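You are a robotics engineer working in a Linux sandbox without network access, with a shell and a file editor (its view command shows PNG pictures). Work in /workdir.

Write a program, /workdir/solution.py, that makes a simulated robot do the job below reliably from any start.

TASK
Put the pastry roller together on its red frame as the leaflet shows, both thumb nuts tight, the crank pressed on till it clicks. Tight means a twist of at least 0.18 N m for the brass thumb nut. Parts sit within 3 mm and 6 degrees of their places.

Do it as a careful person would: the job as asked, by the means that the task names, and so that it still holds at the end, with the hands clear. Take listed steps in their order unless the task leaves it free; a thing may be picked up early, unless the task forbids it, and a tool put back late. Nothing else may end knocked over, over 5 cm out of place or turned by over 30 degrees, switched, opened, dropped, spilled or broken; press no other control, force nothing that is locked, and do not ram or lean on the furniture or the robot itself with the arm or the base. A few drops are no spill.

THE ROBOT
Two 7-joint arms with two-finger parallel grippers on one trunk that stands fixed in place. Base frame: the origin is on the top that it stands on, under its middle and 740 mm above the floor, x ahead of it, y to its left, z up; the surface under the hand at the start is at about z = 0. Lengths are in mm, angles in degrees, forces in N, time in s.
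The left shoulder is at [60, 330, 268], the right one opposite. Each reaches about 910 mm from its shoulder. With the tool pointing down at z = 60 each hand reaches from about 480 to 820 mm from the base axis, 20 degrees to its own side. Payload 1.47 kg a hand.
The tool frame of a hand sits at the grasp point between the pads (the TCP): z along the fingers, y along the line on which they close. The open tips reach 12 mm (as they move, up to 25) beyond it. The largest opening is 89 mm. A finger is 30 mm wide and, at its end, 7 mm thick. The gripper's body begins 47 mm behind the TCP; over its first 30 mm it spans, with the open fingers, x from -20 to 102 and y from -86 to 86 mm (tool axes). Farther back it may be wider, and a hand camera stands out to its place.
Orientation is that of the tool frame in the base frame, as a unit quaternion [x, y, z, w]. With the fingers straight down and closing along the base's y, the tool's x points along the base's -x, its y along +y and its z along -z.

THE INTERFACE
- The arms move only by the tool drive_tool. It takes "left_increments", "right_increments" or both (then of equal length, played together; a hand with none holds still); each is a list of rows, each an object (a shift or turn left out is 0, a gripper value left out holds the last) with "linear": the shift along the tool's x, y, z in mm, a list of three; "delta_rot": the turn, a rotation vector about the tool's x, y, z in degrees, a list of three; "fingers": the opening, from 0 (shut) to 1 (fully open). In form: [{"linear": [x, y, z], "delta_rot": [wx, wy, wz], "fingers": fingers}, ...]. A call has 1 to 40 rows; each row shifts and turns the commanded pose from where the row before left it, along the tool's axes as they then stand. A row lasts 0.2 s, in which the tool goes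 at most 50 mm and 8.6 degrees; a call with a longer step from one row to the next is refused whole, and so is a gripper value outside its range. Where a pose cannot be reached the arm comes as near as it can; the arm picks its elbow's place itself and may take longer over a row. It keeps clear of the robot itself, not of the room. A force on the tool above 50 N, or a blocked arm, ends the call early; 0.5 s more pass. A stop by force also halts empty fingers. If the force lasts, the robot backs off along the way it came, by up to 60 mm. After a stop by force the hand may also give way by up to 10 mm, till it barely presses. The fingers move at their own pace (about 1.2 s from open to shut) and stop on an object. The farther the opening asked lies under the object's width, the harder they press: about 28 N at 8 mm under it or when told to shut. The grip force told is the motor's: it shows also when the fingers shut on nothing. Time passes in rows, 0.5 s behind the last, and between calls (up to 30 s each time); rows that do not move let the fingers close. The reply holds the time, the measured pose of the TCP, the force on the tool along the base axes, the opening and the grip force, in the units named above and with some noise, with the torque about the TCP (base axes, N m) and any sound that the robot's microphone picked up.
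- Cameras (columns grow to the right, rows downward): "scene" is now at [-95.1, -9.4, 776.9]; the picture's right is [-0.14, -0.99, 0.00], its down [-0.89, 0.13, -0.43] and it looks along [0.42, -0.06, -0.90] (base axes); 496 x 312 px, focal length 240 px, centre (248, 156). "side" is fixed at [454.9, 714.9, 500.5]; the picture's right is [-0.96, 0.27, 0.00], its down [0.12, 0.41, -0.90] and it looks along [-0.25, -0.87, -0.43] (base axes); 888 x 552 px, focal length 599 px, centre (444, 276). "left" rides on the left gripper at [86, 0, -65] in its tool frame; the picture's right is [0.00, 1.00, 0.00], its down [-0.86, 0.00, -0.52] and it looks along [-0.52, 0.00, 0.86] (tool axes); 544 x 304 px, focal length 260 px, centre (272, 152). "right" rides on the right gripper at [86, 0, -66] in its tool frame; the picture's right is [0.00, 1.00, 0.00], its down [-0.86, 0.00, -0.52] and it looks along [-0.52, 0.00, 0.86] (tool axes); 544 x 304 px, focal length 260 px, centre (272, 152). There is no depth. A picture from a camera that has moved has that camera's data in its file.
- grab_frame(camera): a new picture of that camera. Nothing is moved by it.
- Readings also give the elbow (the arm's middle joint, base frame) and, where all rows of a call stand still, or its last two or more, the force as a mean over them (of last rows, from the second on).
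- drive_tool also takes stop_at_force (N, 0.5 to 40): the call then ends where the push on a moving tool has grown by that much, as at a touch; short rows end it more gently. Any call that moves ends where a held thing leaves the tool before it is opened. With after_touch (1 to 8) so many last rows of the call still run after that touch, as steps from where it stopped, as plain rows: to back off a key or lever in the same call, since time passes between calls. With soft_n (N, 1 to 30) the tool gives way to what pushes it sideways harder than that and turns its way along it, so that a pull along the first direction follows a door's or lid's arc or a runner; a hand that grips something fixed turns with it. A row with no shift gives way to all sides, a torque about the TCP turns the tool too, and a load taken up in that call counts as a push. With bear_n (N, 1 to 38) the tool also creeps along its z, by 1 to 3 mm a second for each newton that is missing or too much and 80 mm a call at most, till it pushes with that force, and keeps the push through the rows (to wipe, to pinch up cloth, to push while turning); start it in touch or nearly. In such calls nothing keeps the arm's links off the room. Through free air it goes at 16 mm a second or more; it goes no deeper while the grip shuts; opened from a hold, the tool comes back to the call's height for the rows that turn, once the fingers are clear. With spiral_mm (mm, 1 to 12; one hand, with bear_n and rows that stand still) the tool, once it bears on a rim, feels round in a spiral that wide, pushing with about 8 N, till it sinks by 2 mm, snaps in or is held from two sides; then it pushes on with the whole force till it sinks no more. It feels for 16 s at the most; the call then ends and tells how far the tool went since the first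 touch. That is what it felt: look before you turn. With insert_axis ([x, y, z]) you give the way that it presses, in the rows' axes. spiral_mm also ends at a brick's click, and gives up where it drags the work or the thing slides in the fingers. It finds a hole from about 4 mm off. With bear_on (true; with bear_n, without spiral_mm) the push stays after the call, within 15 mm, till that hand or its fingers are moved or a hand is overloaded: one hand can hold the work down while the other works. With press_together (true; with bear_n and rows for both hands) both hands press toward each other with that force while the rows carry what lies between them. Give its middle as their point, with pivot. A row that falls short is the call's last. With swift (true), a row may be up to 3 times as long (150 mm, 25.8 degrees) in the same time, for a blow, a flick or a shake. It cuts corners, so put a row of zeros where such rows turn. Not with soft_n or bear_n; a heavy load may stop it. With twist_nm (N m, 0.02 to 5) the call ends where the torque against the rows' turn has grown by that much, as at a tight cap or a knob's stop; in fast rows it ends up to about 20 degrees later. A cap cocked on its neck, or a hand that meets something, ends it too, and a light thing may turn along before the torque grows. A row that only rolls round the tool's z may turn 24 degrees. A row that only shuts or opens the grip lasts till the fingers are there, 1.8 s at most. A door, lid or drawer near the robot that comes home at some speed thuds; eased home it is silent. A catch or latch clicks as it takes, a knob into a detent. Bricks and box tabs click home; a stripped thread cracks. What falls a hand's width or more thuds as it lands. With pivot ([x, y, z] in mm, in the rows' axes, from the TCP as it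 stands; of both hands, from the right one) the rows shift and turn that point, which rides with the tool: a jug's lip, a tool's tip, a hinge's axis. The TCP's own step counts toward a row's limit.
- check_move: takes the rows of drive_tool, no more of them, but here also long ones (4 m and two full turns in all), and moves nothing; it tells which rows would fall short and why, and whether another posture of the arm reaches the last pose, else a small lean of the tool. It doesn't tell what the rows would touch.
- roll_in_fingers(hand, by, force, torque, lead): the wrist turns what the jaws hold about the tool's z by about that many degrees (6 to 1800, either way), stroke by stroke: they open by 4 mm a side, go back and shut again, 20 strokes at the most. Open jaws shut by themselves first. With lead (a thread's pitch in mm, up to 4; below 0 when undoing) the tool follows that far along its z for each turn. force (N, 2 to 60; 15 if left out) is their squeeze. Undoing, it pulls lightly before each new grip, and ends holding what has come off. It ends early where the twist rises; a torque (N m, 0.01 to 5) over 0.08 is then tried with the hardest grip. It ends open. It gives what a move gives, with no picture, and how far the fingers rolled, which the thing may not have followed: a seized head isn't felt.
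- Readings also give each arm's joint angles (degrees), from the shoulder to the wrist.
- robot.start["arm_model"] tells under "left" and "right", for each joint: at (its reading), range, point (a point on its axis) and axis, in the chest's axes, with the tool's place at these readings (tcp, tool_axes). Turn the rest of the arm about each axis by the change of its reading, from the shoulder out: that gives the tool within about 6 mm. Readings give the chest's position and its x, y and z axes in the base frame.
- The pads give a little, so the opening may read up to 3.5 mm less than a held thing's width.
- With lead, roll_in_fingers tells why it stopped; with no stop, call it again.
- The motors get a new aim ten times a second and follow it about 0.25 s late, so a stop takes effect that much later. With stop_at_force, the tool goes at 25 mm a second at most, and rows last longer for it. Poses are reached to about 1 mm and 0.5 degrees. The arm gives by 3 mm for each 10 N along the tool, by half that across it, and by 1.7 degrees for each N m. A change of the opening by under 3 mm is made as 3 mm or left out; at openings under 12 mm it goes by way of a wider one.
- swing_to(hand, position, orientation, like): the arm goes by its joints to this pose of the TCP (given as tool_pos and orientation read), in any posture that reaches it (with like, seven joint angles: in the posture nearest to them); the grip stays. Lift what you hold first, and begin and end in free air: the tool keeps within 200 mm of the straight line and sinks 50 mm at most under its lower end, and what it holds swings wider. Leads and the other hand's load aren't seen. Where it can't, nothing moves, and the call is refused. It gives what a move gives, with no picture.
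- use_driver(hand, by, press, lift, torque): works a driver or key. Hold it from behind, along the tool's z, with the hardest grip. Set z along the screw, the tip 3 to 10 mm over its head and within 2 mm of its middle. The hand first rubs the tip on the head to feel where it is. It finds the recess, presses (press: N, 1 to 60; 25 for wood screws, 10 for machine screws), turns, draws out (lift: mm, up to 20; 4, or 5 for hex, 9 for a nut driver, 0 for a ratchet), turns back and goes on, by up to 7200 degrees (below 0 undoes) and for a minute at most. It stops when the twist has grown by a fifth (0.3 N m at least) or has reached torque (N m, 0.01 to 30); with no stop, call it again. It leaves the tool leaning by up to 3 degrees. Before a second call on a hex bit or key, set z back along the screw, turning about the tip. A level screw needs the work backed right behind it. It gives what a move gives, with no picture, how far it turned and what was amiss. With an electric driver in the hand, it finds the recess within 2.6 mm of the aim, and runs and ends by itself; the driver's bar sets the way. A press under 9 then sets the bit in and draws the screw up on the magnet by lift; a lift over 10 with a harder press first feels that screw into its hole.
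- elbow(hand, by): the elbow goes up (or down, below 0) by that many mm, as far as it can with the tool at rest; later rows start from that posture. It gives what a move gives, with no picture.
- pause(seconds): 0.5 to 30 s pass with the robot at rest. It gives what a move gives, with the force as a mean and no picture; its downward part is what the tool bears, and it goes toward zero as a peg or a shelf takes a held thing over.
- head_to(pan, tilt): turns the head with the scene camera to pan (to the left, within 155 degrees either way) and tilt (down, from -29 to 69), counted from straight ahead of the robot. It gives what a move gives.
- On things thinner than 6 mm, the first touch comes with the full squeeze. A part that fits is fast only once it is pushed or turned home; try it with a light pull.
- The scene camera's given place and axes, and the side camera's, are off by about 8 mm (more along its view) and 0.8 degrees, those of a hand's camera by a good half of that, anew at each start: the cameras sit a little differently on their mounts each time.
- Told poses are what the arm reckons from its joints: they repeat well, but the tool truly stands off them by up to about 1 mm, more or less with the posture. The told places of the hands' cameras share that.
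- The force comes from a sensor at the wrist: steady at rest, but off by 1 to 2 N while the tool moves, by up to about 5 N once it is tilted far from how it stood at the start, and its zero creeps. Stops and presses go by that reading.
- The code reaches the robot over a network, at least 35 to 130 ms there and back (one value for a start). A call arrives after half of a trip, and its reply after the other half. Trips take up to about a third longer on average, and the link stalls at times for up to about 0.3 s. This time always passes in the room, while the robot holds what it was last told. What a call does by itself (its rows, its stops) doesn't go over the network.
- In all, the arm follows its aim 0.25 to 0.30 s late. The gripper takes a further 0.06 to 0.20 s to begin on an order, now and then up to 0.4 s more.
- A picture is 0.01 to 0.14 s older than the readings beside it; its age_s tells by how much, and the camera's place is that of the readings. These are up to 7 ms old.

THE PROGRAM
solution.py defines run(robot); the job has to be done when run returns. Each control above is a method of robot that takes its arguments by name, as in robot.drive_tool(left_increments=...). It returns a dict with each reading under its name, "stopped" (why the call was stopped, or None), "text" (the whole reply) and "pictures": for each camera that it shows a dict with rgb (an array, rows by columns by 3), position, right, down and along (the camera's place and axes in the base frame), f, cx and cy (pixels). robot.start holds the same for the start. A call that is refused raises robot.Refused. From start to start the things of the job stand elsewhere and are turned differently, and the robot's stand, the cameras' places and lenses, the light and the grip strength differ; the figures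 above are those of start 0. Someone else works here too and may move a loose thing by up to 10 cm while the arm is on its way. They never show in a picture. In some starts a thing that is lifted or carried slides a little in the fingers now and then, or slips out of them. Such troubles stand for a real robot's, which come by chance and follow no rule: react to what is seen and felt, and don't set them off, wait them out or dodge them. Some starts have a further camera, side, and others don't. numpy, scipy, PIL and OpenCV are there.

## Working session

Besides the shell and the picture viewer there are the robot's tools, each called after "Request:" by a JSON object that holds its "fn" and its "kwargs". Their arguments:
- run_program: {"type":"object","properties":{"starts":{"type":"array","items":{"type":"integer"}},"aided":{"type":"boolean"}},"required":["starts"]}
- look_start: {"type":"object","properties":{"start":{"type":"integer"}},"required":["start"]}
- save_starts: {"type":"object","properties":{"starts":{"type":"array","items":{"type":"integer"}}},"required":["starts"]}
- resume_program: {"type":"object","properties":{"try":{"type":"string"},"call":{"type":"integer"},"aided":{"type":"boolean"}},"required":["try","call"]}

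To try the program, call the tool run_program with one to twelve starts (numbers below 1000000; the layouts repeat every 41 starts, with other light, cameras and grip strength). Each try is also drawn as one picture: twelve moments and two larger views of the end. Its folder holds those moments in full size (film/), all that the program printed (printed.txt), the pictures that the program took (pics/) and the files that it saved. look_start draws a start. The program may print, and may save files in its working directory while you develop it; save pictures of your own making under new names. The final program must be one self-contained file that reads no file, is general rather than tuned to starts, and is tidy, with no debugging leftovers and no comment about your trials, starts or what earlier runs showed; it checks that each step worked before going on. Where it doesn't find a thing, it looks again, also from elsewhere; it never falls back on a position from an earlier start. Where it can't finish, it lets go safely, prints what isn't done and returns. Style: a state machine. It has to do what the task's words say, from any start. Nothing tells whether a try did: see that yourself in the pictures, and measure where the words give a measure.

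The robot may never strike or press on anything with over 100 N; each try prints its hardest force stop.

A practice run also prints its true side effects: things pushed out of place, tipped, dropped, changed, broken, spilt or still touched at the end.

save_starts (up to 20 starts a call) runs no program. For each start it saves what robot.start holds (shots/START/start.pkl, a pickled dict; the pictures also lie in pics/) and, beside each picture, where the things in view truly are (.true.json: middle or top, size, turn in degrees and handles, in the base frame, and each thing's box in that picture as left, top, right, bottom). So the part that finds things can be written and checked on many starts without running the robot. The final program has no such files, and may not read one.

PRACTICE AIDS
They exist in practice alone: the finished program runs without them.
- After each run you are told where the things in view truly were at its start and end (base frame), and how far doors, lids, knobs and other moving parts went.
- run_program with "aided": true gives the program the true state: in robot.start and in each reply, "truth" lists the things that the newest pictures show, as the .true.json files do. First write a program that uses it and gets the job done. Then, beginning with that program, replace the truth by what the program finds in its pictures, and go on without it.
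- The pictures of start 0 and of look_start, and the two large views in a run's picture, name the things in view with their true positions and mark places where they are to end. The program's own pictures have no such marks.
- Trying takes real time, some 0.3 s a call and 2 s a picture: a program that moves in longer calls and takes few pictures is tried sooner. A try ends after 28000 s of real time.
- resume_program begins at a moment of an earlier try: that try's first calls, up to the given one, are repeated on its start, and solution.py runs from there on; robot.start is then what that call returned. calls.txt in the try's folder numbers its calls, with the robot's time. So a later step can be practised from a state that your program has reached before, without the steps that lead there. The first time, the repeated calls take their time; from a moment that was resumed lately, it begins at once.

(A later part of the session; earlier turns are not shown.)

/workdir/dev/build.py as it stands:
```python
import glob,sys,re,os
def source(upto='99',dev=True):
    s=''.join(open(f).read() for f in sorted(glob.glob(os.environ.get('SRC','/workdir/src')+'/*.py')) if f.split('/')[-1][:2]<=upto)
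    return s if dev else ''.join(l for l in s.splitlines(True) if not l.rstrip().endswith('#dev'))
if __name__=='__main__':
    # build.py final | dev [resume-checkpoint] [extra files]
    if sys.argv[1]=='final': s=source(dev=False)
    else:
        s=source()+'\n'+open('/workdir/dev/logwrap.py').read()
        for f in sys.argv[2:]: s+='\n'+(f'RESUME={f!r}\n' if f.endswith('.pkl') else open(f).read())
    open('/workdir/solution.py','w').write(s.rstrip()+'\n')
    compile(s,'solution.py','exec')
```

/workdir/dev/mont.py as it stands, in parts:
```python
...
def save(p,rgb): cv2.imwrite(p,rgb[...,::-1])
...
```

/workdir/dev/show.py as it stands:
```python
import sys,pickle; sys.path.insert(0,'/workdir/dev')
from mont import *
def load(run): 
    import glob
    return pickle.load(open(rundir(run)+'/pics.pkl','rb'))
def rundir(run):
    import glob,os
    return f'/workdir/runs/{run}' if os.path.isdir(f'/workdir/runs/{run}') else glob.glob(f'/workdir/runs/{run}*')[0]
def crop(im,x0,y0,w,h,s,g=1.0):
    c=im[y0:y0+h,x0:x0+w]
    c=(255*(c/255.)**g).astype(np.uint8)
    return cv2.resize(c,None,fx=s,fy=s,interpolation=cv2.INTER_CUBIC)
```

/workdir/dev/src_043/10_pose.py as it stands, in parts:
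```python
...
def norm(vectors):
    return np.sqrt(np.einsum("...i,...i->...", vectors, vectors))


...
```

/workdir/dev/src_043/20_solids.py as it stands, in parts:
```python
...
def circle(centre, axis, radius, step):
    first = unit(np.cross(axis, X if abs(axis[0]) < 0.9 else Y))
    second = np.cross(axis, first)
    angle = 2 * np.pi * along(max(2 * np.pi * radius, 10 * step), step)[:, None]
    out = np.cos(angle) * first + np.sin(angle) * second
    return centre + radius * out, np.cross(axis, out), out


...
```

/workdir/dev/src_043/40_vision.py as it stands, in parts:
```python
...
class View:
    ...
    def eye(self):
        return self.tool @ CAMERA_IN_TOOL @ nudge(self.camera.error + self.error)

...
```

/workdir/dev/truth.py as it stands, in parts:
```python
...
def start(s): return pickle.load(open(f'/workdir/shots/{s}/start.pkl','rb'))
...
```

View /tmp/m.png

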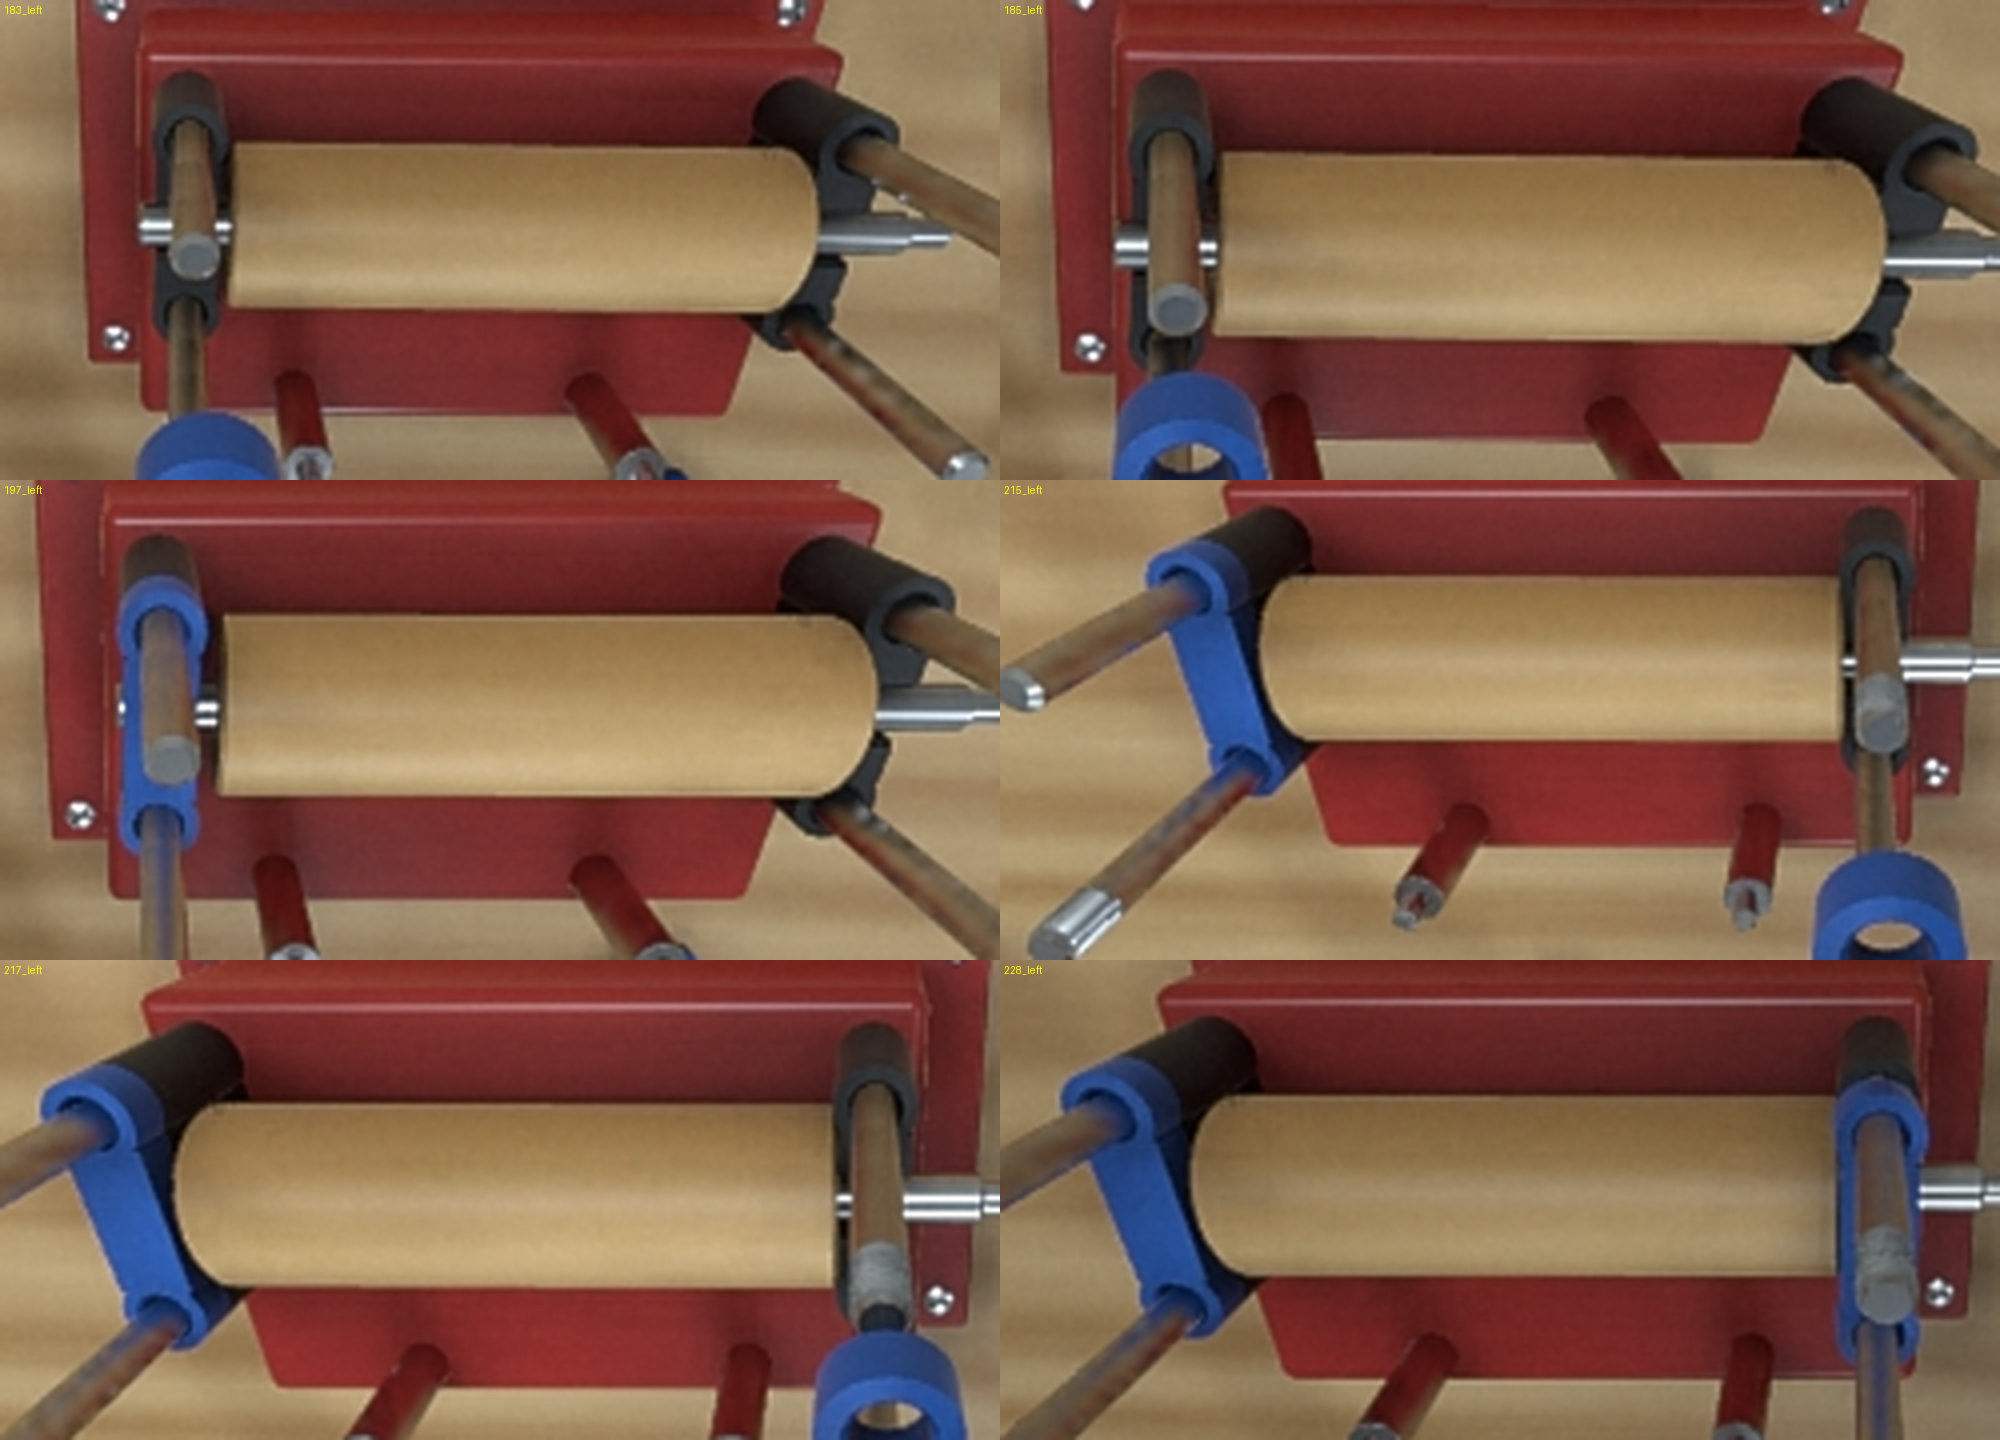

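```bash
cd /workdir; cat runs/043_start139/printed.txt | head -30; ls runs/043_start139/pics | grep png | tr '\n' ' '; grep -h -E "^ *\[[0-9]+\] end " runs/042_start*/out.txt | head -24; cat dev/sim.py
```

```text
right spacer: the left arm: stopped in row 9 (left hand): the held thing left the tool; the commanded pose is now the measured one
right spacer: it slipped out of the fingers
right spacer: no hand can get at it
right spacer: no hand can get at it
right spacer: no hand can get at it
right spacer: no hand can get at it
right spacer: it is not to be found
right spacer: no hand can get at it
right spacer: no hand can get at it
right spacer: no hand can get at it
right spacer: no hand can get at it
right spacer: no hand can get at it
right spacer: it is not to be found
Not done: right spacer
Not done: upper left bearing block
Not done: upper right bearing block
Not done: white roller
Not done: bridge
Not done: left thumb nut
Not done: right thumb nut
Not done: chute
Not done: crank
000_left.png 000_right.png 000_scene.png 000_side.png 005_left.png 009_right.png 011_right.png 013_right.png 016_left.png 018_left.png 025_left.png 030_left.png 035_left.png 044_right.png 048_right.png 053_right.png 057_right.png 060_right.png 066_right.png 069_right.png 073_right.png 075_right.png 087_right.png 093_right.png 095_right.png 101_right.png 104_right.png 109_right.png 111_right.png 123_right.png 126_right.png 128_right.png 134_right.png 137_right.png 142_right.png 144_right.png 161_right.png 166_right.png 169_right.png 174_right.png 177_right.png 182_right.png 184_right.png 195_right.png 204_left.png 206_left.png 212_left.png 215_left.png 218_left.png 228_left.png 230_left.png 235_left.png 239_left.png 243_left.png 247_left.png 252_left.png 261_left.png 265_left.png 270_left.png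 277_left.png 281_left.png 287_left.png 293_left.png 297_left.png 302_left.png 309_left.png 313_left.png 319_left.png 324_left.png 328_left.png 333_left.png 339_left.png 347_left.png 351_left.png 356_left.png 363_left.png 367_left.png 372_left.png 377_left.png 382_left.png 386_left.png 392_left.png 398_right.png 403_right.png 414_left.png 422_right.png 426_right.png 431_right.png 440_left.png 445_left.png 451_left.png 455_left.png 459_left.png 465_left.png 471_right.png 476_right.png 482_right.png 487_right.png 492_right.png 496_right.png 501_right.png 506_right.png 513_right.png 517_right.png 521_right.png 525_right.png 528_right.png 532_right.png 539_right.png 544_right.png 556_left.png 569_left.png 578_left.png 584_left.png 589_left.png 596_left.png 600_left.png 606_left.png 612_left.png 616_left.png 620_left.png 626_left.png 633_left.png 638_left.png 642_left.png 649_left.png 653_left.png 658_left.png 663_left.png 667_left.png 671_left.png 677_left.png 685_left.png 689_left.png 693_left.png 700_left.png 704_left.png 709_left.png 714_left.png 718_left.png 722_left.png 728_left.png 734_left.png 740_left.png 745_left.png 753_left.png 757_left.png 763_left.png 768_left.png 775_left.png 780_left.png 784_left.png 790_right.png 795_right.png 801_right.png 806_right.png 811_right.png 815_right.png 819_right.png 824_right.png 830_right.png 834_right.png 838_right.png 842_right.png 845_right.png 849_right.png   [130] end [np.float64(-2.299201701098751)] [ 1.5  0.2 -1.3]
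  [132] end [np.float64(-2.299201701098751), np.float64(2.500314990674753)] [ 1.2 -0.8 -1.8]
  [344] end [np.float64(-3.1001179397047194)] [ 0.2  0.3 -2.1]
  [346] end [np.float64(-3.1001179397047194), np.float64(2.0002389117719903)] [ 0.2 -0.7 -2.1]
  [150] end [np.float64(-2.5999470757829295)] [-0.7  0.6 -0.7]
  [152] end [np.float64(-2.5999470757829295), np.float64(2.1999471306290497)] [-1.1 -0.7 -0.9]
  [411] end [np.float64(-3.099037276591751)] [-0.5  1.3 -1.5]
  [413] end [np.float64(-3.099037276591751), np.float64(1.6980969922937121)] [-0.1  0.  -1.2]
  [137] end [np.float64(-1.8999333251040487)] [ 0.   0.1 -2.4]
  [139] end [np.float64(-1.8999333251040487), np.float64(2.5998669055664)] [ 0.2 -0.1 -2.3]
  [333] end [np.float64(-2.2000399623515707)] [-0.9 -0.8 -2.8]
  [335] end [np.float64(-2.2000399623515707), np.float64(2.300039952071703)] [-0.8 -1.1 -3. ]
  [131] end [np.float64(-3.4006126777149888)] [ 0.2  0.6 -1.6]
  [133] end [np.float64(-3.4006126777149888), np.float64(1.3990487845469497)] [-0.3 -0.7 -1.3]
  [381] end [np.float64(-2.298637320273417)] [ 1.   1.3 -2.2]
  [383] end [np.float64(-2.298637320273417), np.float64(2.5991779170735234)] [ 0.3  0.6 -1.8]
  [126] end [np.float64(-1.9996116875818373)] [ 0.2  0.4 -1.3]
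  [128] end [np.float64(-1.9996116875818373), np.float64(2.799994819786493)] [ 0.1 -0.5 -1.5]
  [286] end [np.float64(-3.099219767422278)] [ 0.6  0.3 -1.6]
  [288] end [np.float64(-3.099219767422278), np.float64(1.699737725419345)] [ 0.8 -0.9 -2. ]
  [135] end [np.float64(-2.4009260451328838)] [-0.5  0.5 -2.1]
  [137] end [np.float64(-2.4009260451328838), np.float64(2.5006129649870075)] [ 0.1 -0.6 -1.8]
  [346] end [np.float64(-3.2012722328840333)] [-0.9  1.  -2.8]
  [348] end [np.float64(-3.2012722328840333), np.float64(1.5986825354434278)] [-1.1  0.1 -2.3]
exec(open('/workdir/dev/lab.py').read())
import copy,io,contextlib
class S: n=0; last={'clock':0}
SPY=S()
ROOMS=pickle.load(open('/workdir/dev/rooms.pkl','rb'))
KINDS={k.name:k for k in (BLOCK,SPACER,DRIVE_ROLLER,TOP_ROLLER,BRIDGE,NUT,CHUTE,CRANK)}
TRACE=[]
def checkpoint(job,state): TRACE.append(state.__name__)
class FakeRobot:
    Refused=KeyError
    def __init__(s,n): s.start=dict(start(n)); s.start.setdefault('stopped',None); s.start.setdefault('text','')
def can(arm,tool):
    j=arm.kinematics.postures(tool); L=arm.kinematics.limits
    return len(j) and (np.minimum(j-L[:,0],L[:,1]-j).min(1)>0).any()
def _drive(s,*way,opening=None,**o):
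    if opening is not None: s.opening=opening
    if way:
        s.aim=s.tool=way[-1]; j=s.kinematics.best(s.tool)[0]
        if j is not None: s.joints=j
    return True
Arm.drive=_drive; Arm.reaches=lambda s,*way: all(can(s,t) for t in way[::3]+way[-2:]); Arm.raise_elbow=lambda s:None
Arm.swing=lambda s,g:s.drive(g); Arm.force=0
class Sim(Job):
    def look(s): return None
    def check_load(s): return None
    def approach(s): s.arm.drive(s.pick.tool); return s.grasp
    def grasp(s):
        arm,pick,kind=s.arm,s.pick,s.step.kind
        s.hold=inverse(pick.grip.tool); arm.opening=pick.grip.width; s.room.loose.remove(pick.thing)
        s.notes.append(f'{"D" if pick.direct else "S"}{arm.hand[0]}{pick.cost:.0f}')
        aside=way_out(s.room.obstacles(),kind,arm.tool@s.hold,arm.tool,pick.grip.width)
        if norm(aside): s.notes.append(f'aside{aside[:2].round()}')
        arm.drive(shift(*aside+52*Z)@arm.aim)
        return s.offer if pick.direct else s.set_down
    def let_go(s):
        s.dropped=s.step.kind.grounded(s.arm.tool@s.hold); s.hold=s.target=None
    def offer(s):
        places=[s.room.frame@s.step.short_by(d) for d in (s.step.entry+45,s.step.release)]
        if not s.travel(*(p@inverse(s.hold) for p in places)):
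            s.failed_grips.append((s.arm,s.pick.grip)); raise Trouble('cant reach')
        s.hold=None; s.room.built.append((s.step.kind,s.room.frame@s.step.place)); s.begin_step(); return None
    def shove(s):
        p=s.pick; s.failed_picks.append(p); s.setbacks+=1; s.room.loose.remove(p.thing)
        s.room.loose.append(Thing(p.thing.kind,shift(*p.way-5*unit(p.way))@p.thing.place)); s.notes.append(f'shove {p.thing.kind.name[:3]}{p.way[:2].round()}c{p.cost:.0f}')
        s.arm.drive(shift(*p.way)@p.tool@shift(z=-60)); return s.choose
    def forget(s,thing): s.setbacks+=8
    def find(s):
        s.last_seen=None; s.notes.append('find')
        if s.missing(s.step.kind)>0:
            k=s.step.kind; rest=max((r@t for r in k.rests for t in k.twins),key=lambda r:r[2,:3]@s.dropped[2,:3])
            turn=Rotation.align_vectors([Z],[s.dropped[:3,:3]@rest[2,:3]])[0].as_matrix()
            s.room.loose.append(Thing(k,k.grounded(pose(s.dropped[:3,3],turn@s.dropped[:3,:3]))))
        return s.choose
    def give_up(s): s.notes.append('GIVEUP'); return None
def make(n):
    job=Sim(FakeRobot(n)); R=ROOMS[n]; room=job.room; room.frame=R['frame']; room.measured=True
    room.bare[:172]=R['bare']; room.loose=[Thing(KINDS[k.replace('drive ','').replace('top ','')] if k.replace('drive ','').replace('top ','') in KINDS else [v for m,v in KINDS.items() if m.split()[-1]==k.split()[-1]][0],p) for k,p in R['loose']]
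    room.outline(); job.notes=[]
    return job
def do_step(job):
    job.notes=[]; k=len(job.room.built); f=io.StringIO(); TRACE.clear()
    with contextlib.redirect_stdout(f): job.run(job.choose)
    job.text=f.getvalue()
    job.notes+=[l.split(': ')[1] for l in job.text.splitlines() if not l.startswith((' ','Not done'))]+['LETDOWN']*TRACE.count('let_down')
    return len(job.room.built)>k
def clone(job):
    j=copy.copy(job); j.room=copy.copy(job.room); j.room.loose=list(job.room.loose); j.room.built=list(job.room.built)
    j.arms={h:copy.copy(a) for h,a in job.arms.items()}; j.arm=j.arms[job.arm.hand]; j.parked={j.arms[a.hand] for a in job.parked}; j.begin_step(); return j
def valid(room,thing,place):
    pts=carry(place,thing.kind.cloud); ob=room.obstacles(thing)
    return distances_to(~room.bare)[cell_of(pts)].min()>7 and ob.gap(thing.kind.shape,place,np.vstack([room.cloud(thing),STANDS_CLOUD]))>8 and pts[:,0].max()<room.frame[0,3]+395
if __name__=='__main__':
    count=int(sys.argv[2]); rng=np.random.default_rng(int(sys.argv[3]) if len(sys.argv)>3 else 0)
    for n in eval(sys.argv[1]):
        job=make(n); line=''; t0=time.time()
        for step in job.steps:
            before=clone(job)
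            ok=do_step(job)
            if not ok or len(job.notes)>1: line+=f' | {step.kind.name[:3]} '+' '.join(job.notes)
            if not ok: break
            taken=[t for t in before.room.loose if t not in job.room.loose and t.kind is step.kind][0]
            for _ in range(count):
                for _ in range(20):
                    way=rng.uniform(55,100)*spin(Z*rng.uniform(0,360))[:3,0]; c=taken.spot
                    place=shift(*way+c)@spin(Z*rng.uniform(-20,20))@shift(*-c)@taken.place
                    if valid(before.room,taken,place): break
                else: continue
                j=clone(before); j.room.loose.remove(taken); th=Thing(step.kind,place); j.room.loose.append(th)
                if len(j.room.lying(step.kind))>1: j.room.loose=[t for t in j.room.loose if t.kind is not step.kind or t is th]
                ok=do_step(j)
                if not ok or len(j.notes)>3:
                    print('   ','ok  ' if ok else 'FAIL',n,step.label,th.spot[:2].round(),round(yaw_of(place)),' '.join(j.notes)[:200],flush=True)
                    pickle.dump((n,len(before.room.built),taken.spot,place),open(f'/tmp/case_{n}_{step.kind.name[:3]}_{th.spot[0]:.0f}.pkl','wb'))
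        print(n,job.room.frame[:2,3].round(),'%.0fs'%(time.time()-t0),line,flush=True)
```

```bash
cd /workdir; python3 - <<'E'
from PIL import Image, ImageDraw
names=['206_left','212_left','215_left','218_left','228_left','230_left','235_left','239_left','243_left','247_left','252_left','261_left']
W,H=544,304
im=Image.new('RGB',(W*3,H*4))
for i,n in enumerate(names):
    p=Image.open(f'runs/043_start139/pics/{n}.png').convert('RGB')
    ImageDraw.Draw(p).text((4,4),n,fill=(255,255,0))
    im.paste(p,((i%3)*W,(i//3)*H))
im.save('/tmp/m.png')
E
for n in 206_left 212_left 215_left 218_left 228_left; do cat runs/043_start139/pics/$n.json; echo; done
```

```text
{"position": [182.6, 62.2, 75.7], "right": [-0.9457, -0.3251, 0.0029], "down": [-0.1541, 0.456, 0.8766], "along": [-0.2863, 0.8285, -0.4813], "f": 259.6, "cx": 272.0, "cy": 152.0, "age_s": 0.03}
{"position": [175.2, 81.3, 41.8], "right": [-0.947, -0.3212, 0.0027], "down": [-0.1523, 0.4563, 0.8767], "along": [-0.2828, 0.8299, -0.4811], "f": 259.6, "cx": 272.0, "cy": 152.0, "age_s": 0.054}
{"position": [175.5, 81.0, 93.5], "right": [-0.947, -0.3211, 0.0024], "down": [-0.1524, 0.456, 0.8769], "along": [-0.2826, 0.83, -0.4808], "f": 259.6, "cx": 272.0, "cy": 152.0, "age_s": 0.05}
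{"position": [307.8, 109.8, 106.5], "right": [0.0042, -1.0, 0.0015], "down": [-0.4789, -0.0007, 0.8778], "along": [-0.8778, -0.0045, -0.4789], "f": 259.6, "cx": 272.0, "cy": 152.0, "age_s": 0.029}
{"position": [199.8, 23.2, 198.5], "right": [-1.0, -0.0005, -0.0013], "down": [-0.0011, 0.858, 0.5138], "along": [0.0009, 0.5138, -0.858], "f": 259.6, "cx": 272.0, "cy": 152.0, "age_s": 0.032}
```

View /tmp/m.png

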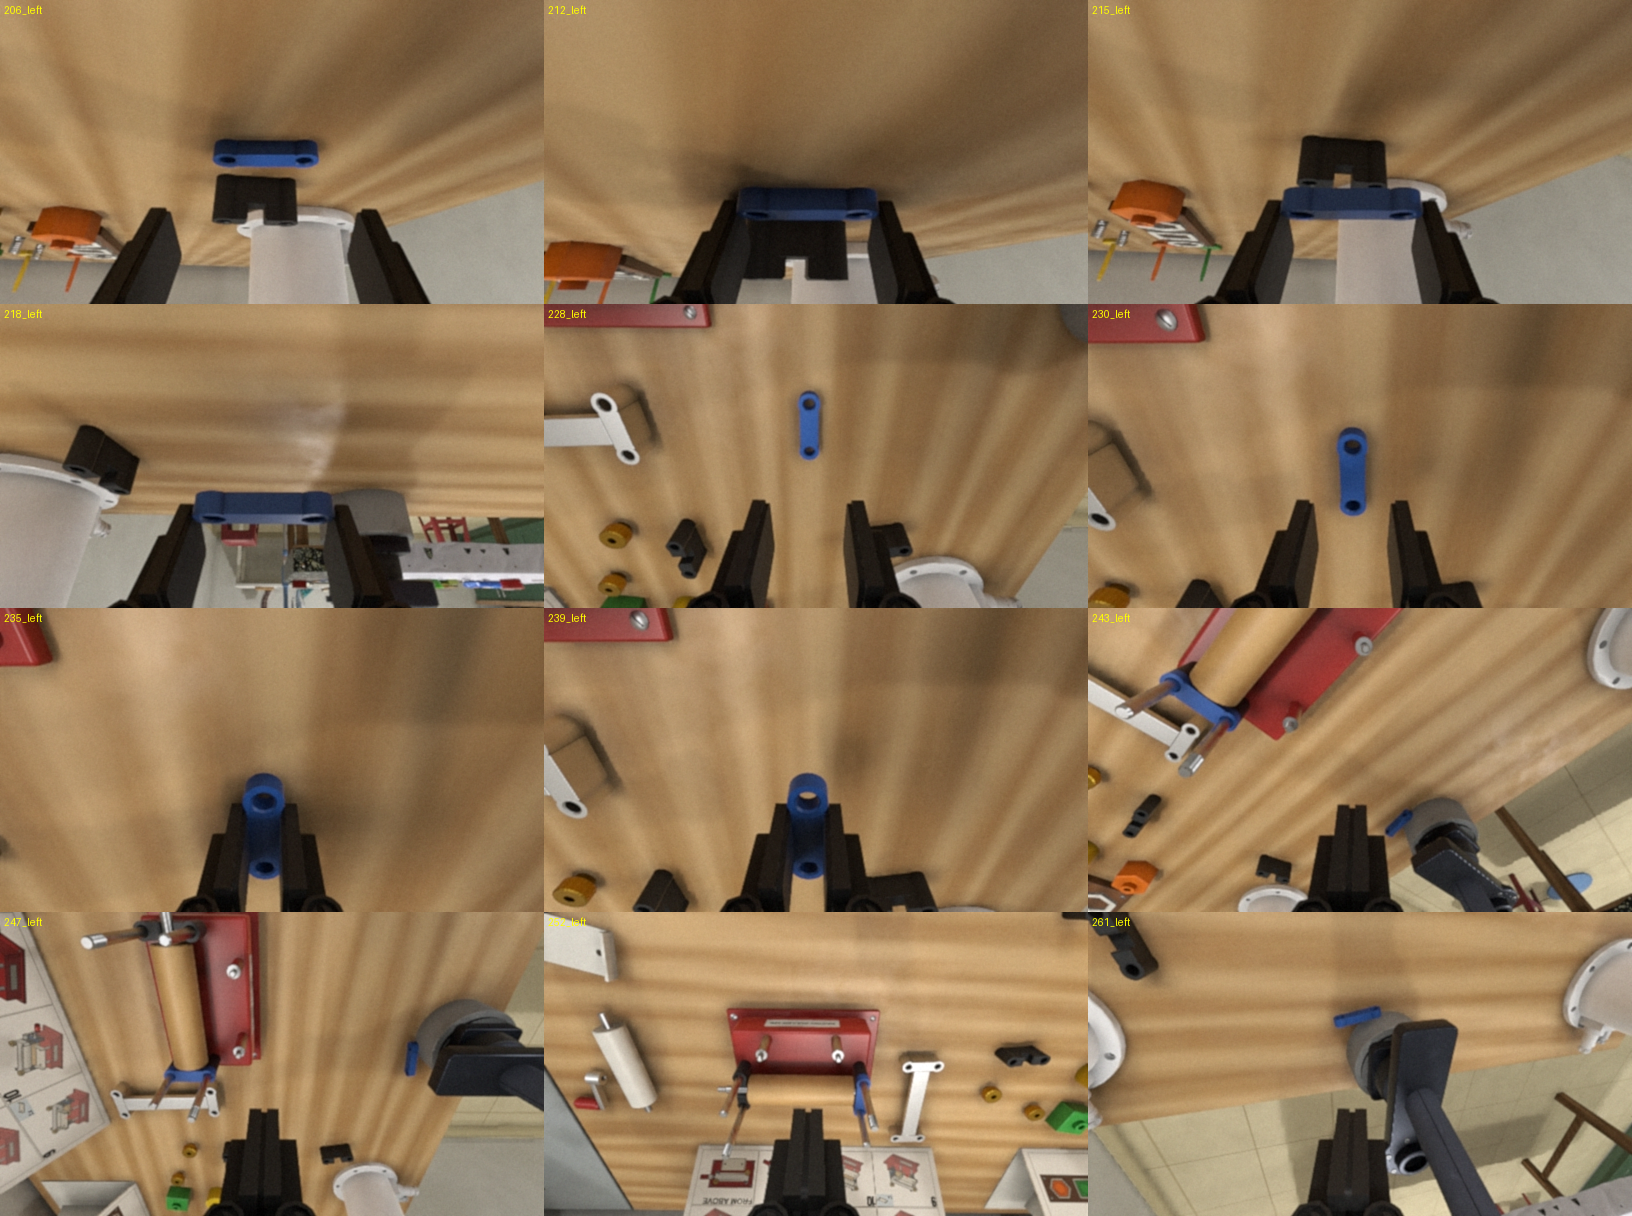

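View /workdir/runs/043_start139/pics/000_side.png

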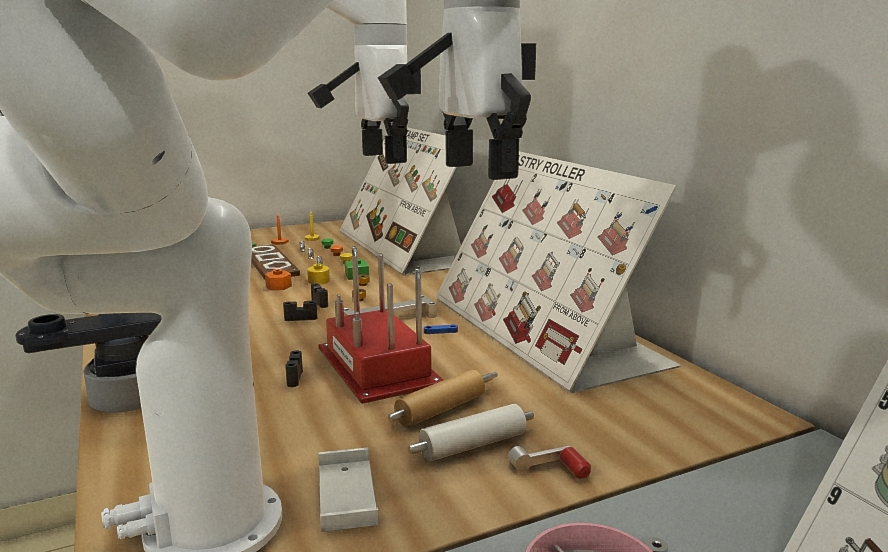

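```bash
cd /workdir; cat > dev/foot.py <<'E'
exec(open('/workdir/dev/lab.py').read())
import json
from PIL import Image
def proj(c,P):
    d=P-np.array(c['position']); z=d@c['along']
    return np.stack([d@c['right']/z*c['f']+c['cx']-.5,d@c['down']/z*c['f']+c['cy']-.5],-1)
def ring(x,y,z,r): a=np.radians(np.arange(0,360,6)); return np.stack([x+r*np.cos(a),y+r*np.sin(a),z+0*a],1)
def box(xs,ys,zs):
    P=[]
    for t in np.linspace(0,1,25):
        for a in (0,1):
            for b in (0,1):
                P+=[(xs[0]+t*(xs[1]-xs[0]),ys[a],zs[b]),(xs[a],ys[0]+t*(ys[1]-ys[0]),zs[b]),(xs[a],ys[b],zs[0]+t*(zs[1]-zs[0]))]
    return np.array(P)
def draw(run,names,parts,out='/tmp/m.png',half=110):
    ims=[]
    for n in names:
        c=json.load(open(f'{run}/pics/{n}.json')); im=np.array(Image.open(f'{run}/pics/{n}.png').convert('RGB'))
        m=proj(c,np.array([0,0,60.])); lo=(m-half).astype(int); sc=600/(2*half)
        M=np.array([[sc,0,-lo[0]*sc+(sc-1)/2],[0,sc,-lo[1]*sc+(sc-1)/2]]); big=cv2.warpAffine(im,M,(600,600),flags=cv2.INTER_CUBIC)
        big=(255*(big/255.)**0.7).astype(np.uint8)
        for P,col in parts:
            for p in proj(c,P): cv2.circle(big,tuple(np.round(M@np.r_[p,1]).astype(int).tolist()),1,col,-1)
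        cv2.putText(big,n,(5,20),0,.6,(255,255,0),1); ims.append(big)
    while len(ims)%3: ims.append(0*ims[0])
    Image.fromarray(np.vstack([np.hstack(ims[i:i+3]) for i in range(0,len(ims),3)])).save(out)
if __name__=='__main__':
    draw('runs/043_start139',['000_side','243_left','247_left','261_left','265_left','218_left'],
     [(ring(0,0,0,50),(255,0,0)),(ring(0,0,45,50),(0,255,0)),(ring(0,0,110,50),(0,255,255))])
E
python3 dev/foot.py; grep -i "head" runs/043_start139/calls.txt | head; python3 - <<'E'
import pickle,glob
for f in sorted(glob.glob('/workdir/shots/*/start.pkl'))[:45]:
    s=pickle.load(open(f,'rb')); print(f.split('/')[-2],s['head pan, tilt'],s['chest position'],s['pictures']['scene']['position'],end=' | ')
E
```

```text
0 [-8.3, 64.6] [-0.1, -0.1, 267.9] [-95.1  -9.4 776.9] | Traceback (most recent call last):
  File "<stdin>", line 3, in <module>
KeyError: 'head pan, tilt'
```

View /tmp/m.png

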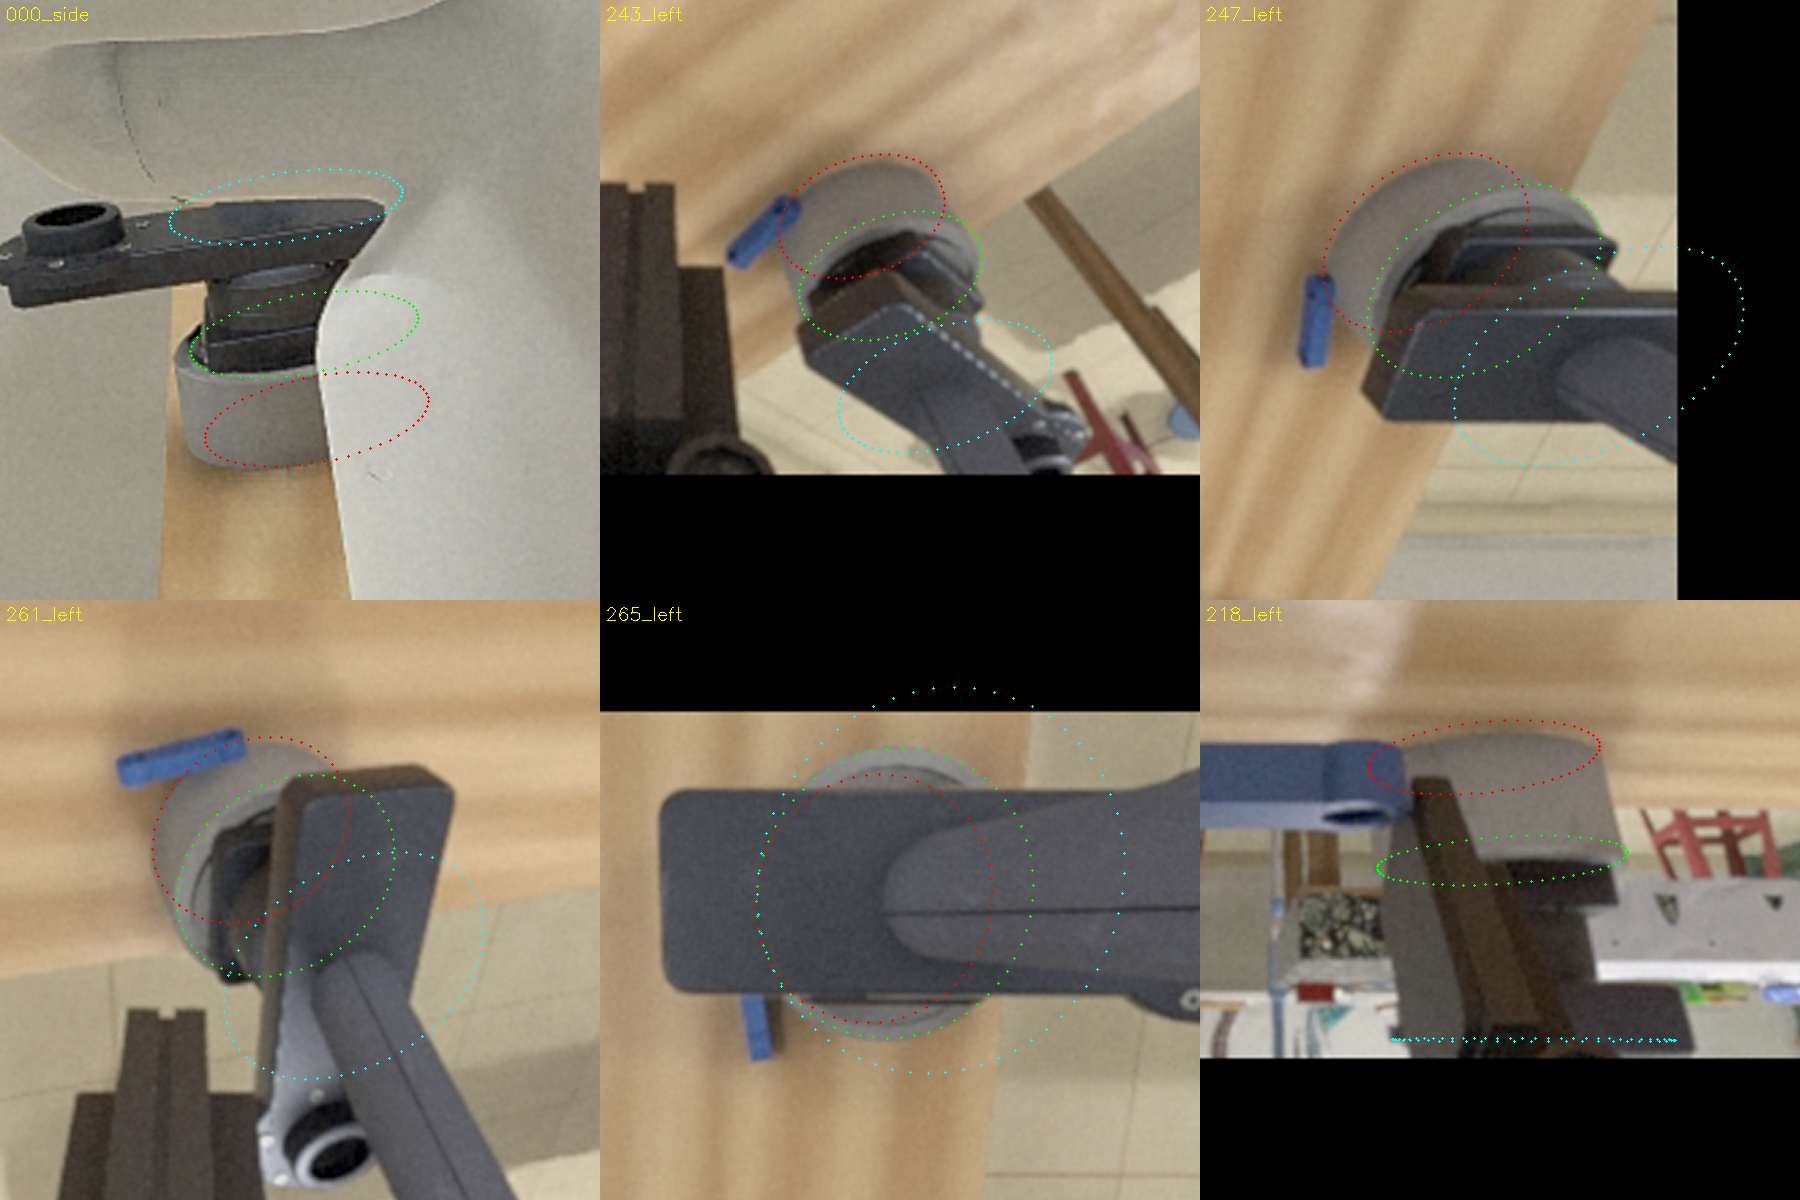

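```bash
cd /workdir; cat > /tmp/tri.py <<'E'
import json,numpy as np
def ray(n,big,half=110,run='runs/043_start139'):
    c=json.load(open(f'/workdir/{run}/pics/{n}.json'))
    d=np.array([0,0,60.])-c['position']; z=d@c['along']; m=np.array([d@c['right']/z*c['f']+c['cx']-.5,d@c['down']/z*c['f']+c['cy']-.5])
    lo=(m-half).astype(int); sc=600/(2*half); p=(np.array(big)%600-(sc-1)/2)/sc+lo
    r=np.array(c['along'])+(p[0]+.5-c['cx'])/c['f']*np.array(c['right'])+(p[1]+.5-c['cy'])/c['f']*np.array(c['down'])
    return np.array(c['position']),r/np.linalg.norm(r)
def tri(obs):
    A=np.zeros((3,3));b=np.zeros(3)
    for o,r in [ray(*x) for x in obs]: M=np.eye(3)-np.outer(r,r); A+=M; b+=M@o
    p=np.linalg.solve(A,b); return p.round(),[round(np.linalg.norm(np.cross(p-o,r)),1) for o,r in [ray(*x) for x in obs]]
print('top front +y',tri([('243_left',(826,372)),('247_left',(1382,420)),('261_left',(303,790)),('265_left',(660,992))]))
print('top front -y',tri([('243_left',(905,303)),('247_left',(1420,312)),('261_left',(458,783)),('265_left',(660,790))]))
print('bottom front +y',tri([('243_left',(795,328)),('247_left',(1360,388)),('261_left',(278,778))]))
print('pole foot front',tri([('243_left',(905,385)),('247_left',(1558,368)),('261_left',(350,950)),('265_left',(885,893))]))
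for n in ['243_left','247_left','261_left','265_left']: print(n,ray(n,(0,0))[0])
E
python3 /tmp/tri.py; cat dev/x_drop.py; cat dev/build.py; cat dev/logwrap.py; sed -n 1,60p dev/body2.py
```

```text
top front +y (array([ 74.,  25., 114.]), [np.float64(7.4), np.float64(1.7), np.float64(5.2), np.float64(2.9)])
top front -y (array([ 74., -24., 112.]), [np.float64(1.6), np.float64(1.9), np.float64(2.4), np.float64(1.8)])
bottom front +y (array([70., 27., 90.]), [np.float64(1.9), np.float64(1.8), np.float64(0.6)])
pole foot front (array([ 14.,   4., 110.]), [np.float64(6.8), np.float64(3.3), np.float64(2.0), np.float64(4.2)])
243_left [ 323.1 -102.3  290.9]
247_left [ 254.1 -150.   336.7]
261_left [160.  110.7 284.7]
265_left [ 51.5   7.8 314. ]
_rng=None; DROP_P=dict(lift=0.10,travel=0.25,offer=0.08); _dropped={}
def _maybe(job,where):
    global _rng
    if _rng is None: _rng=np.random.default_rng(int(abs(job.room.frame[1,3]*1000)))
    if _dropped.get(job.step.label) or _rng.random()>DROP_P[where]: return False
    _dropped[job.step.label]=True; print('FORCED DROP',where,job.step.label); return True
_offer=Job.offer
def offer(self):
    arm=self.arm; w=self.pick.grip.width
    if _maybe(self,'lift'):
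        arm.drive(shift(z=_rng.uniform(0,30))@arm.aim@spin(unit(_rng.normal(size=3)*(1,1,0))*_rng.uniform(15,35)))
        arm.grip(w+14); arm.drive(rest=3); arm.grip(0); arm.drive(rest=2); self.check_load()
    elif _maybe(self,'travel'):
        arm.drive(raised(arm.aim,_rng.uniform(130,230))@spin(unit(_rng.normal(size=3)*(1,1,0))*_rng.uniform(0,15)))
        d=unit((self.room.frame[:3,3]-arm.aim[:3,3])*(1,1,0))
        arm.drive(shift(*d*50)@arm.aim,stride=20,opening=w+14); arm.drive(rest=3); arm.grip(0); arm.drive(rest=2); self.check_load()
    elif _maybe(self,'offer'):
        self.travel(shift(*_rng.normal(size=2)*18,_rng.uniform(0,30))@self.room.frame@self.step.short_by(self.step.entry+45)@inverse(self.hold))
        arm.grip(w+14); arm.drive(rest=3); arm.grip(0); arm.drive(rest=2); self.check_load()
    return _offer(self)
Job.offer=offer
import glob,sys,re,os
def source(upto='99',dev=True):
    s=''.join(open(f).read() for f in sorted(glob.glob(os.environ.get('SRC','/workdir/src')+'/*.py')) if f.split('/')[-1][:2]<=upto)
    return s if dev else ''.join(l for l in s.splitlines(True) if not l.rstrip().endswith('#dev'))
if __name__=='__main__':
    # build.py final | dev [resume-checkpoint] [extra files]
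    if sys.argv[1]=='final': s=source(dev=False)
    else:
        s=source()+'\n'+open('/workdir/dev/logwrap.py').read()
        for f in sys.argv[2:]: s+='\n'+(f'RESUME={f!r}\n' if f.endswith('.pkl') else open(f).read())
    open('/workdir/solution.py','w').write(s.rstrip()+'\n')
    compile(s,'solution.py','exec')
import sys as _sys, pickle as _pickle, time as _time, traceback as _tb, os as _os
_shots=[]; _calls=[]; _t0=_time.time(); RESUME=None; SPY=None; _base=0
class _Spy:
    def __init__(s,robot): s._r=robot; s.start=robot.start; s.Refused=robot.Refused; s.n=0; s.last=dict(robot.start)
    def __getattr__(s,name):
        f=getattr(s._r,name)
        def g(**kw):
            t=_time.time(); rep=f(**kw); s.n+=1
            rd={k:v for k,v in rep.items() if k!='pictures'}
            if 'left_tool_pos' in rep: s.last=rd
            _calls.append((s.n,name,kw,rd,_time.time()-t))
            if name=='grab_frame': _shots.append((s.n,kw['camera'],rep['pictures'][kw['camera']],{**{k:v for k,v in s.last.items() if k!='pictures'},'truth':rep.get('truth')}))
            if name=='check_move':
                if 'every row' not in rep['text']: print(f'  [{s.n}] check:',rep['text'][:200].replace('\n',' '))
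            elif name!='grab_frame':
                for l in rep['text'].split('\n'):
                    if not l.startswith(('clock','left_','right_','chest','head','left joints allow','right joints allow','stops so far','truth','hardest press')): print(f'  [{s.n}] TEXT',l[:260])
            return rep
        return g
def log(*a):
    print(f'  [{SPY.n}]',*[round(float(x),2) if isinstance(x,(float,np.floating)) else x for x in a])
def _fixed():
    g=globals(); return {k:v for k,v in g.items() if isinstance(v,(Kind,Shape)) or (isinstance(v,type) and v.__module__==Job.__module__)}
def checkpoint(job,state):
    print(f'[{SPY.n}] t={SPY.last["clock"]:.0f} == {state.__name__} ({job.step.label})')
    ids={id(v):k for k,v in _fixed().items()}; ids[id(SPY)]='SPY'; ids[id(SPY.Refused)]='REFUSED'; ids[id(job.steps)]='STEPS'
    for k in _fixed().values():
        if isinstance(k,Kind): ids.setdefault(id(k.shape),('shape',[n for n,v in _fixed().items() if v is k][0]))
    class P(_pickle.Pickler):
        def persistent_id(s,o): return ids.get(id(o))
    _os.makedirs('cp',exist_ok=True)
    if not job.views or state.__name__!='calibrate': P(open(f'cp/{SPY.n:04d}_{state.__name__}.pkl','wb')).dump(job)
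def restore(path,spy=None):
    class U(_pickle.Unpickler):
        def find_class(s,m,n): return Exception if n=='Refused' else super().find_class(m,n)
        def persistent_load(s,k): return (spy.Refused if spy else Exception) if k=='REFUSED' else spy if k=='SPY' else leaflet_steps() if k=='STEPS' else globals()[k[1]].shape if isinstance(k,tuple) else globals()[k]
    return U(open(path,'rb')).load()
def main(robot):
    if RESUME:
        old=restore(RESUME,robot); n,name=_os.path.basename(RESUME)[:-4].split('_',1); robot.n=int(n)
        job=old
        for k,v in FRESH().items(): job.__dict__.setdefault(k,v)
        EXPERIMENT(job,name)
    else:
        job=Job(robot); job.run(job.survey)
def FRESH(): return {}
def EXPERIMENT(job,name): job.run(getattr(job,name))
def run(robot):
    global SPY
    out=_sys.stdout; _sys.stdout=open('out.txt','w',buffering=1); SPY=_Spy(robot)
    np.set_printoptions(precision=2,suppress=True,linewidth=200)
    try: main(SPY)
    except Exception: _tb.print_exc(file=_sys.stdout)
    finally:
        print('clock',SPY.last['clock'],'real',round(_time.time()-_t0),'cpu',round(_time.process_time()))
        _sys.stdout.close(); _sys.stdout=out
        _pickle.dump(_shots,open('pics.pkl','wb')); _pickle.dump(_calls,open('log.pkl','wb'))
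        print(''.join(open('out.txt').readlines()[-3:])[-300:])
def yaw_of(matrix): return heading_of(matrix[:3,0])
exec(open('/workdir/dev/lab.py').read())
R=pickle.load(open('/workdir/pics/body.pkl','rb'))
job=restore(sorted(__import__('glob').glob('/workdir/runs/040_start67/cp/*'))[-1])
K={h:a.kinematics for h,a in job.arms.items()}
def feats(h,tool,J):
    k=K[h]
    if J is None: J,_=k.best(tool)
    if J is None: return None
    J=np.array(J); e,w,_=k.links(J); s=k.shoulder
    fl=carry(tool,(0,0,-160)); fl2=carry(tool,(0,0,-250))
    return dict(J=J,w=w,dw=norm((w-s)[:2]),df=norm((fl-s)[:2]),df2=norm((fl2-s)[:2]),hand=Obstacles.gap(hand_shape(20),tool,STANDS_CLOUD),tcp=tool[:3,3],z=tool[:3,2],x=tool[:3,0])
seen=set()
for r in R:
    if r[4]=="the robot's body":
        f=feats(r[3],r[5],r[6]); key=(r[0],tuple(np.round(r[5][:3,3]/15)))
        if key in seen: continue
        seen.add(key)
        if f: print(r[0],r[1],r[2][:2],r[3][0],'s',r[7],f['tcp'].round(),f['z'],'x',f['x'],'J',f['J'].round(),'w',f['w'].round(),'dw %.0f df %.0f %.0f hand %.0f'%(f['dw'],f['df'],f['df2'],f['hand']))
        else: print(r[0],r[1],'none',r[5][:3,3].round(),r[5][:3,2])
ok=[r for r in R if r[4]=='ok' and norm((r[5][:3,3]-K[r[3]].shoulder)[:2])<260 and r[5][2,3]<200]
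F=[(feats(r[3],r[5],r[6]),r) for r in ok]
print(len(F))
seen=set()
for f,r in sorted(F,key=lambda x:x[0]['dw'])[:150]:
    key=(r[0],tuple(np.round(r[5][:3,3]/30)))
    if key in seen: continue
    seen.add(key)
    print('OK',r[0],r[1],r[3][0],f['tcp'].round(),f['z'],'x',f['x'],'J',f['J'].round(),'w',f['w'].round(),'dw %.0f df %.0f %.0f hand %.0f'%(f['dw'],f['df'],f['df2'],f['hand']))
```

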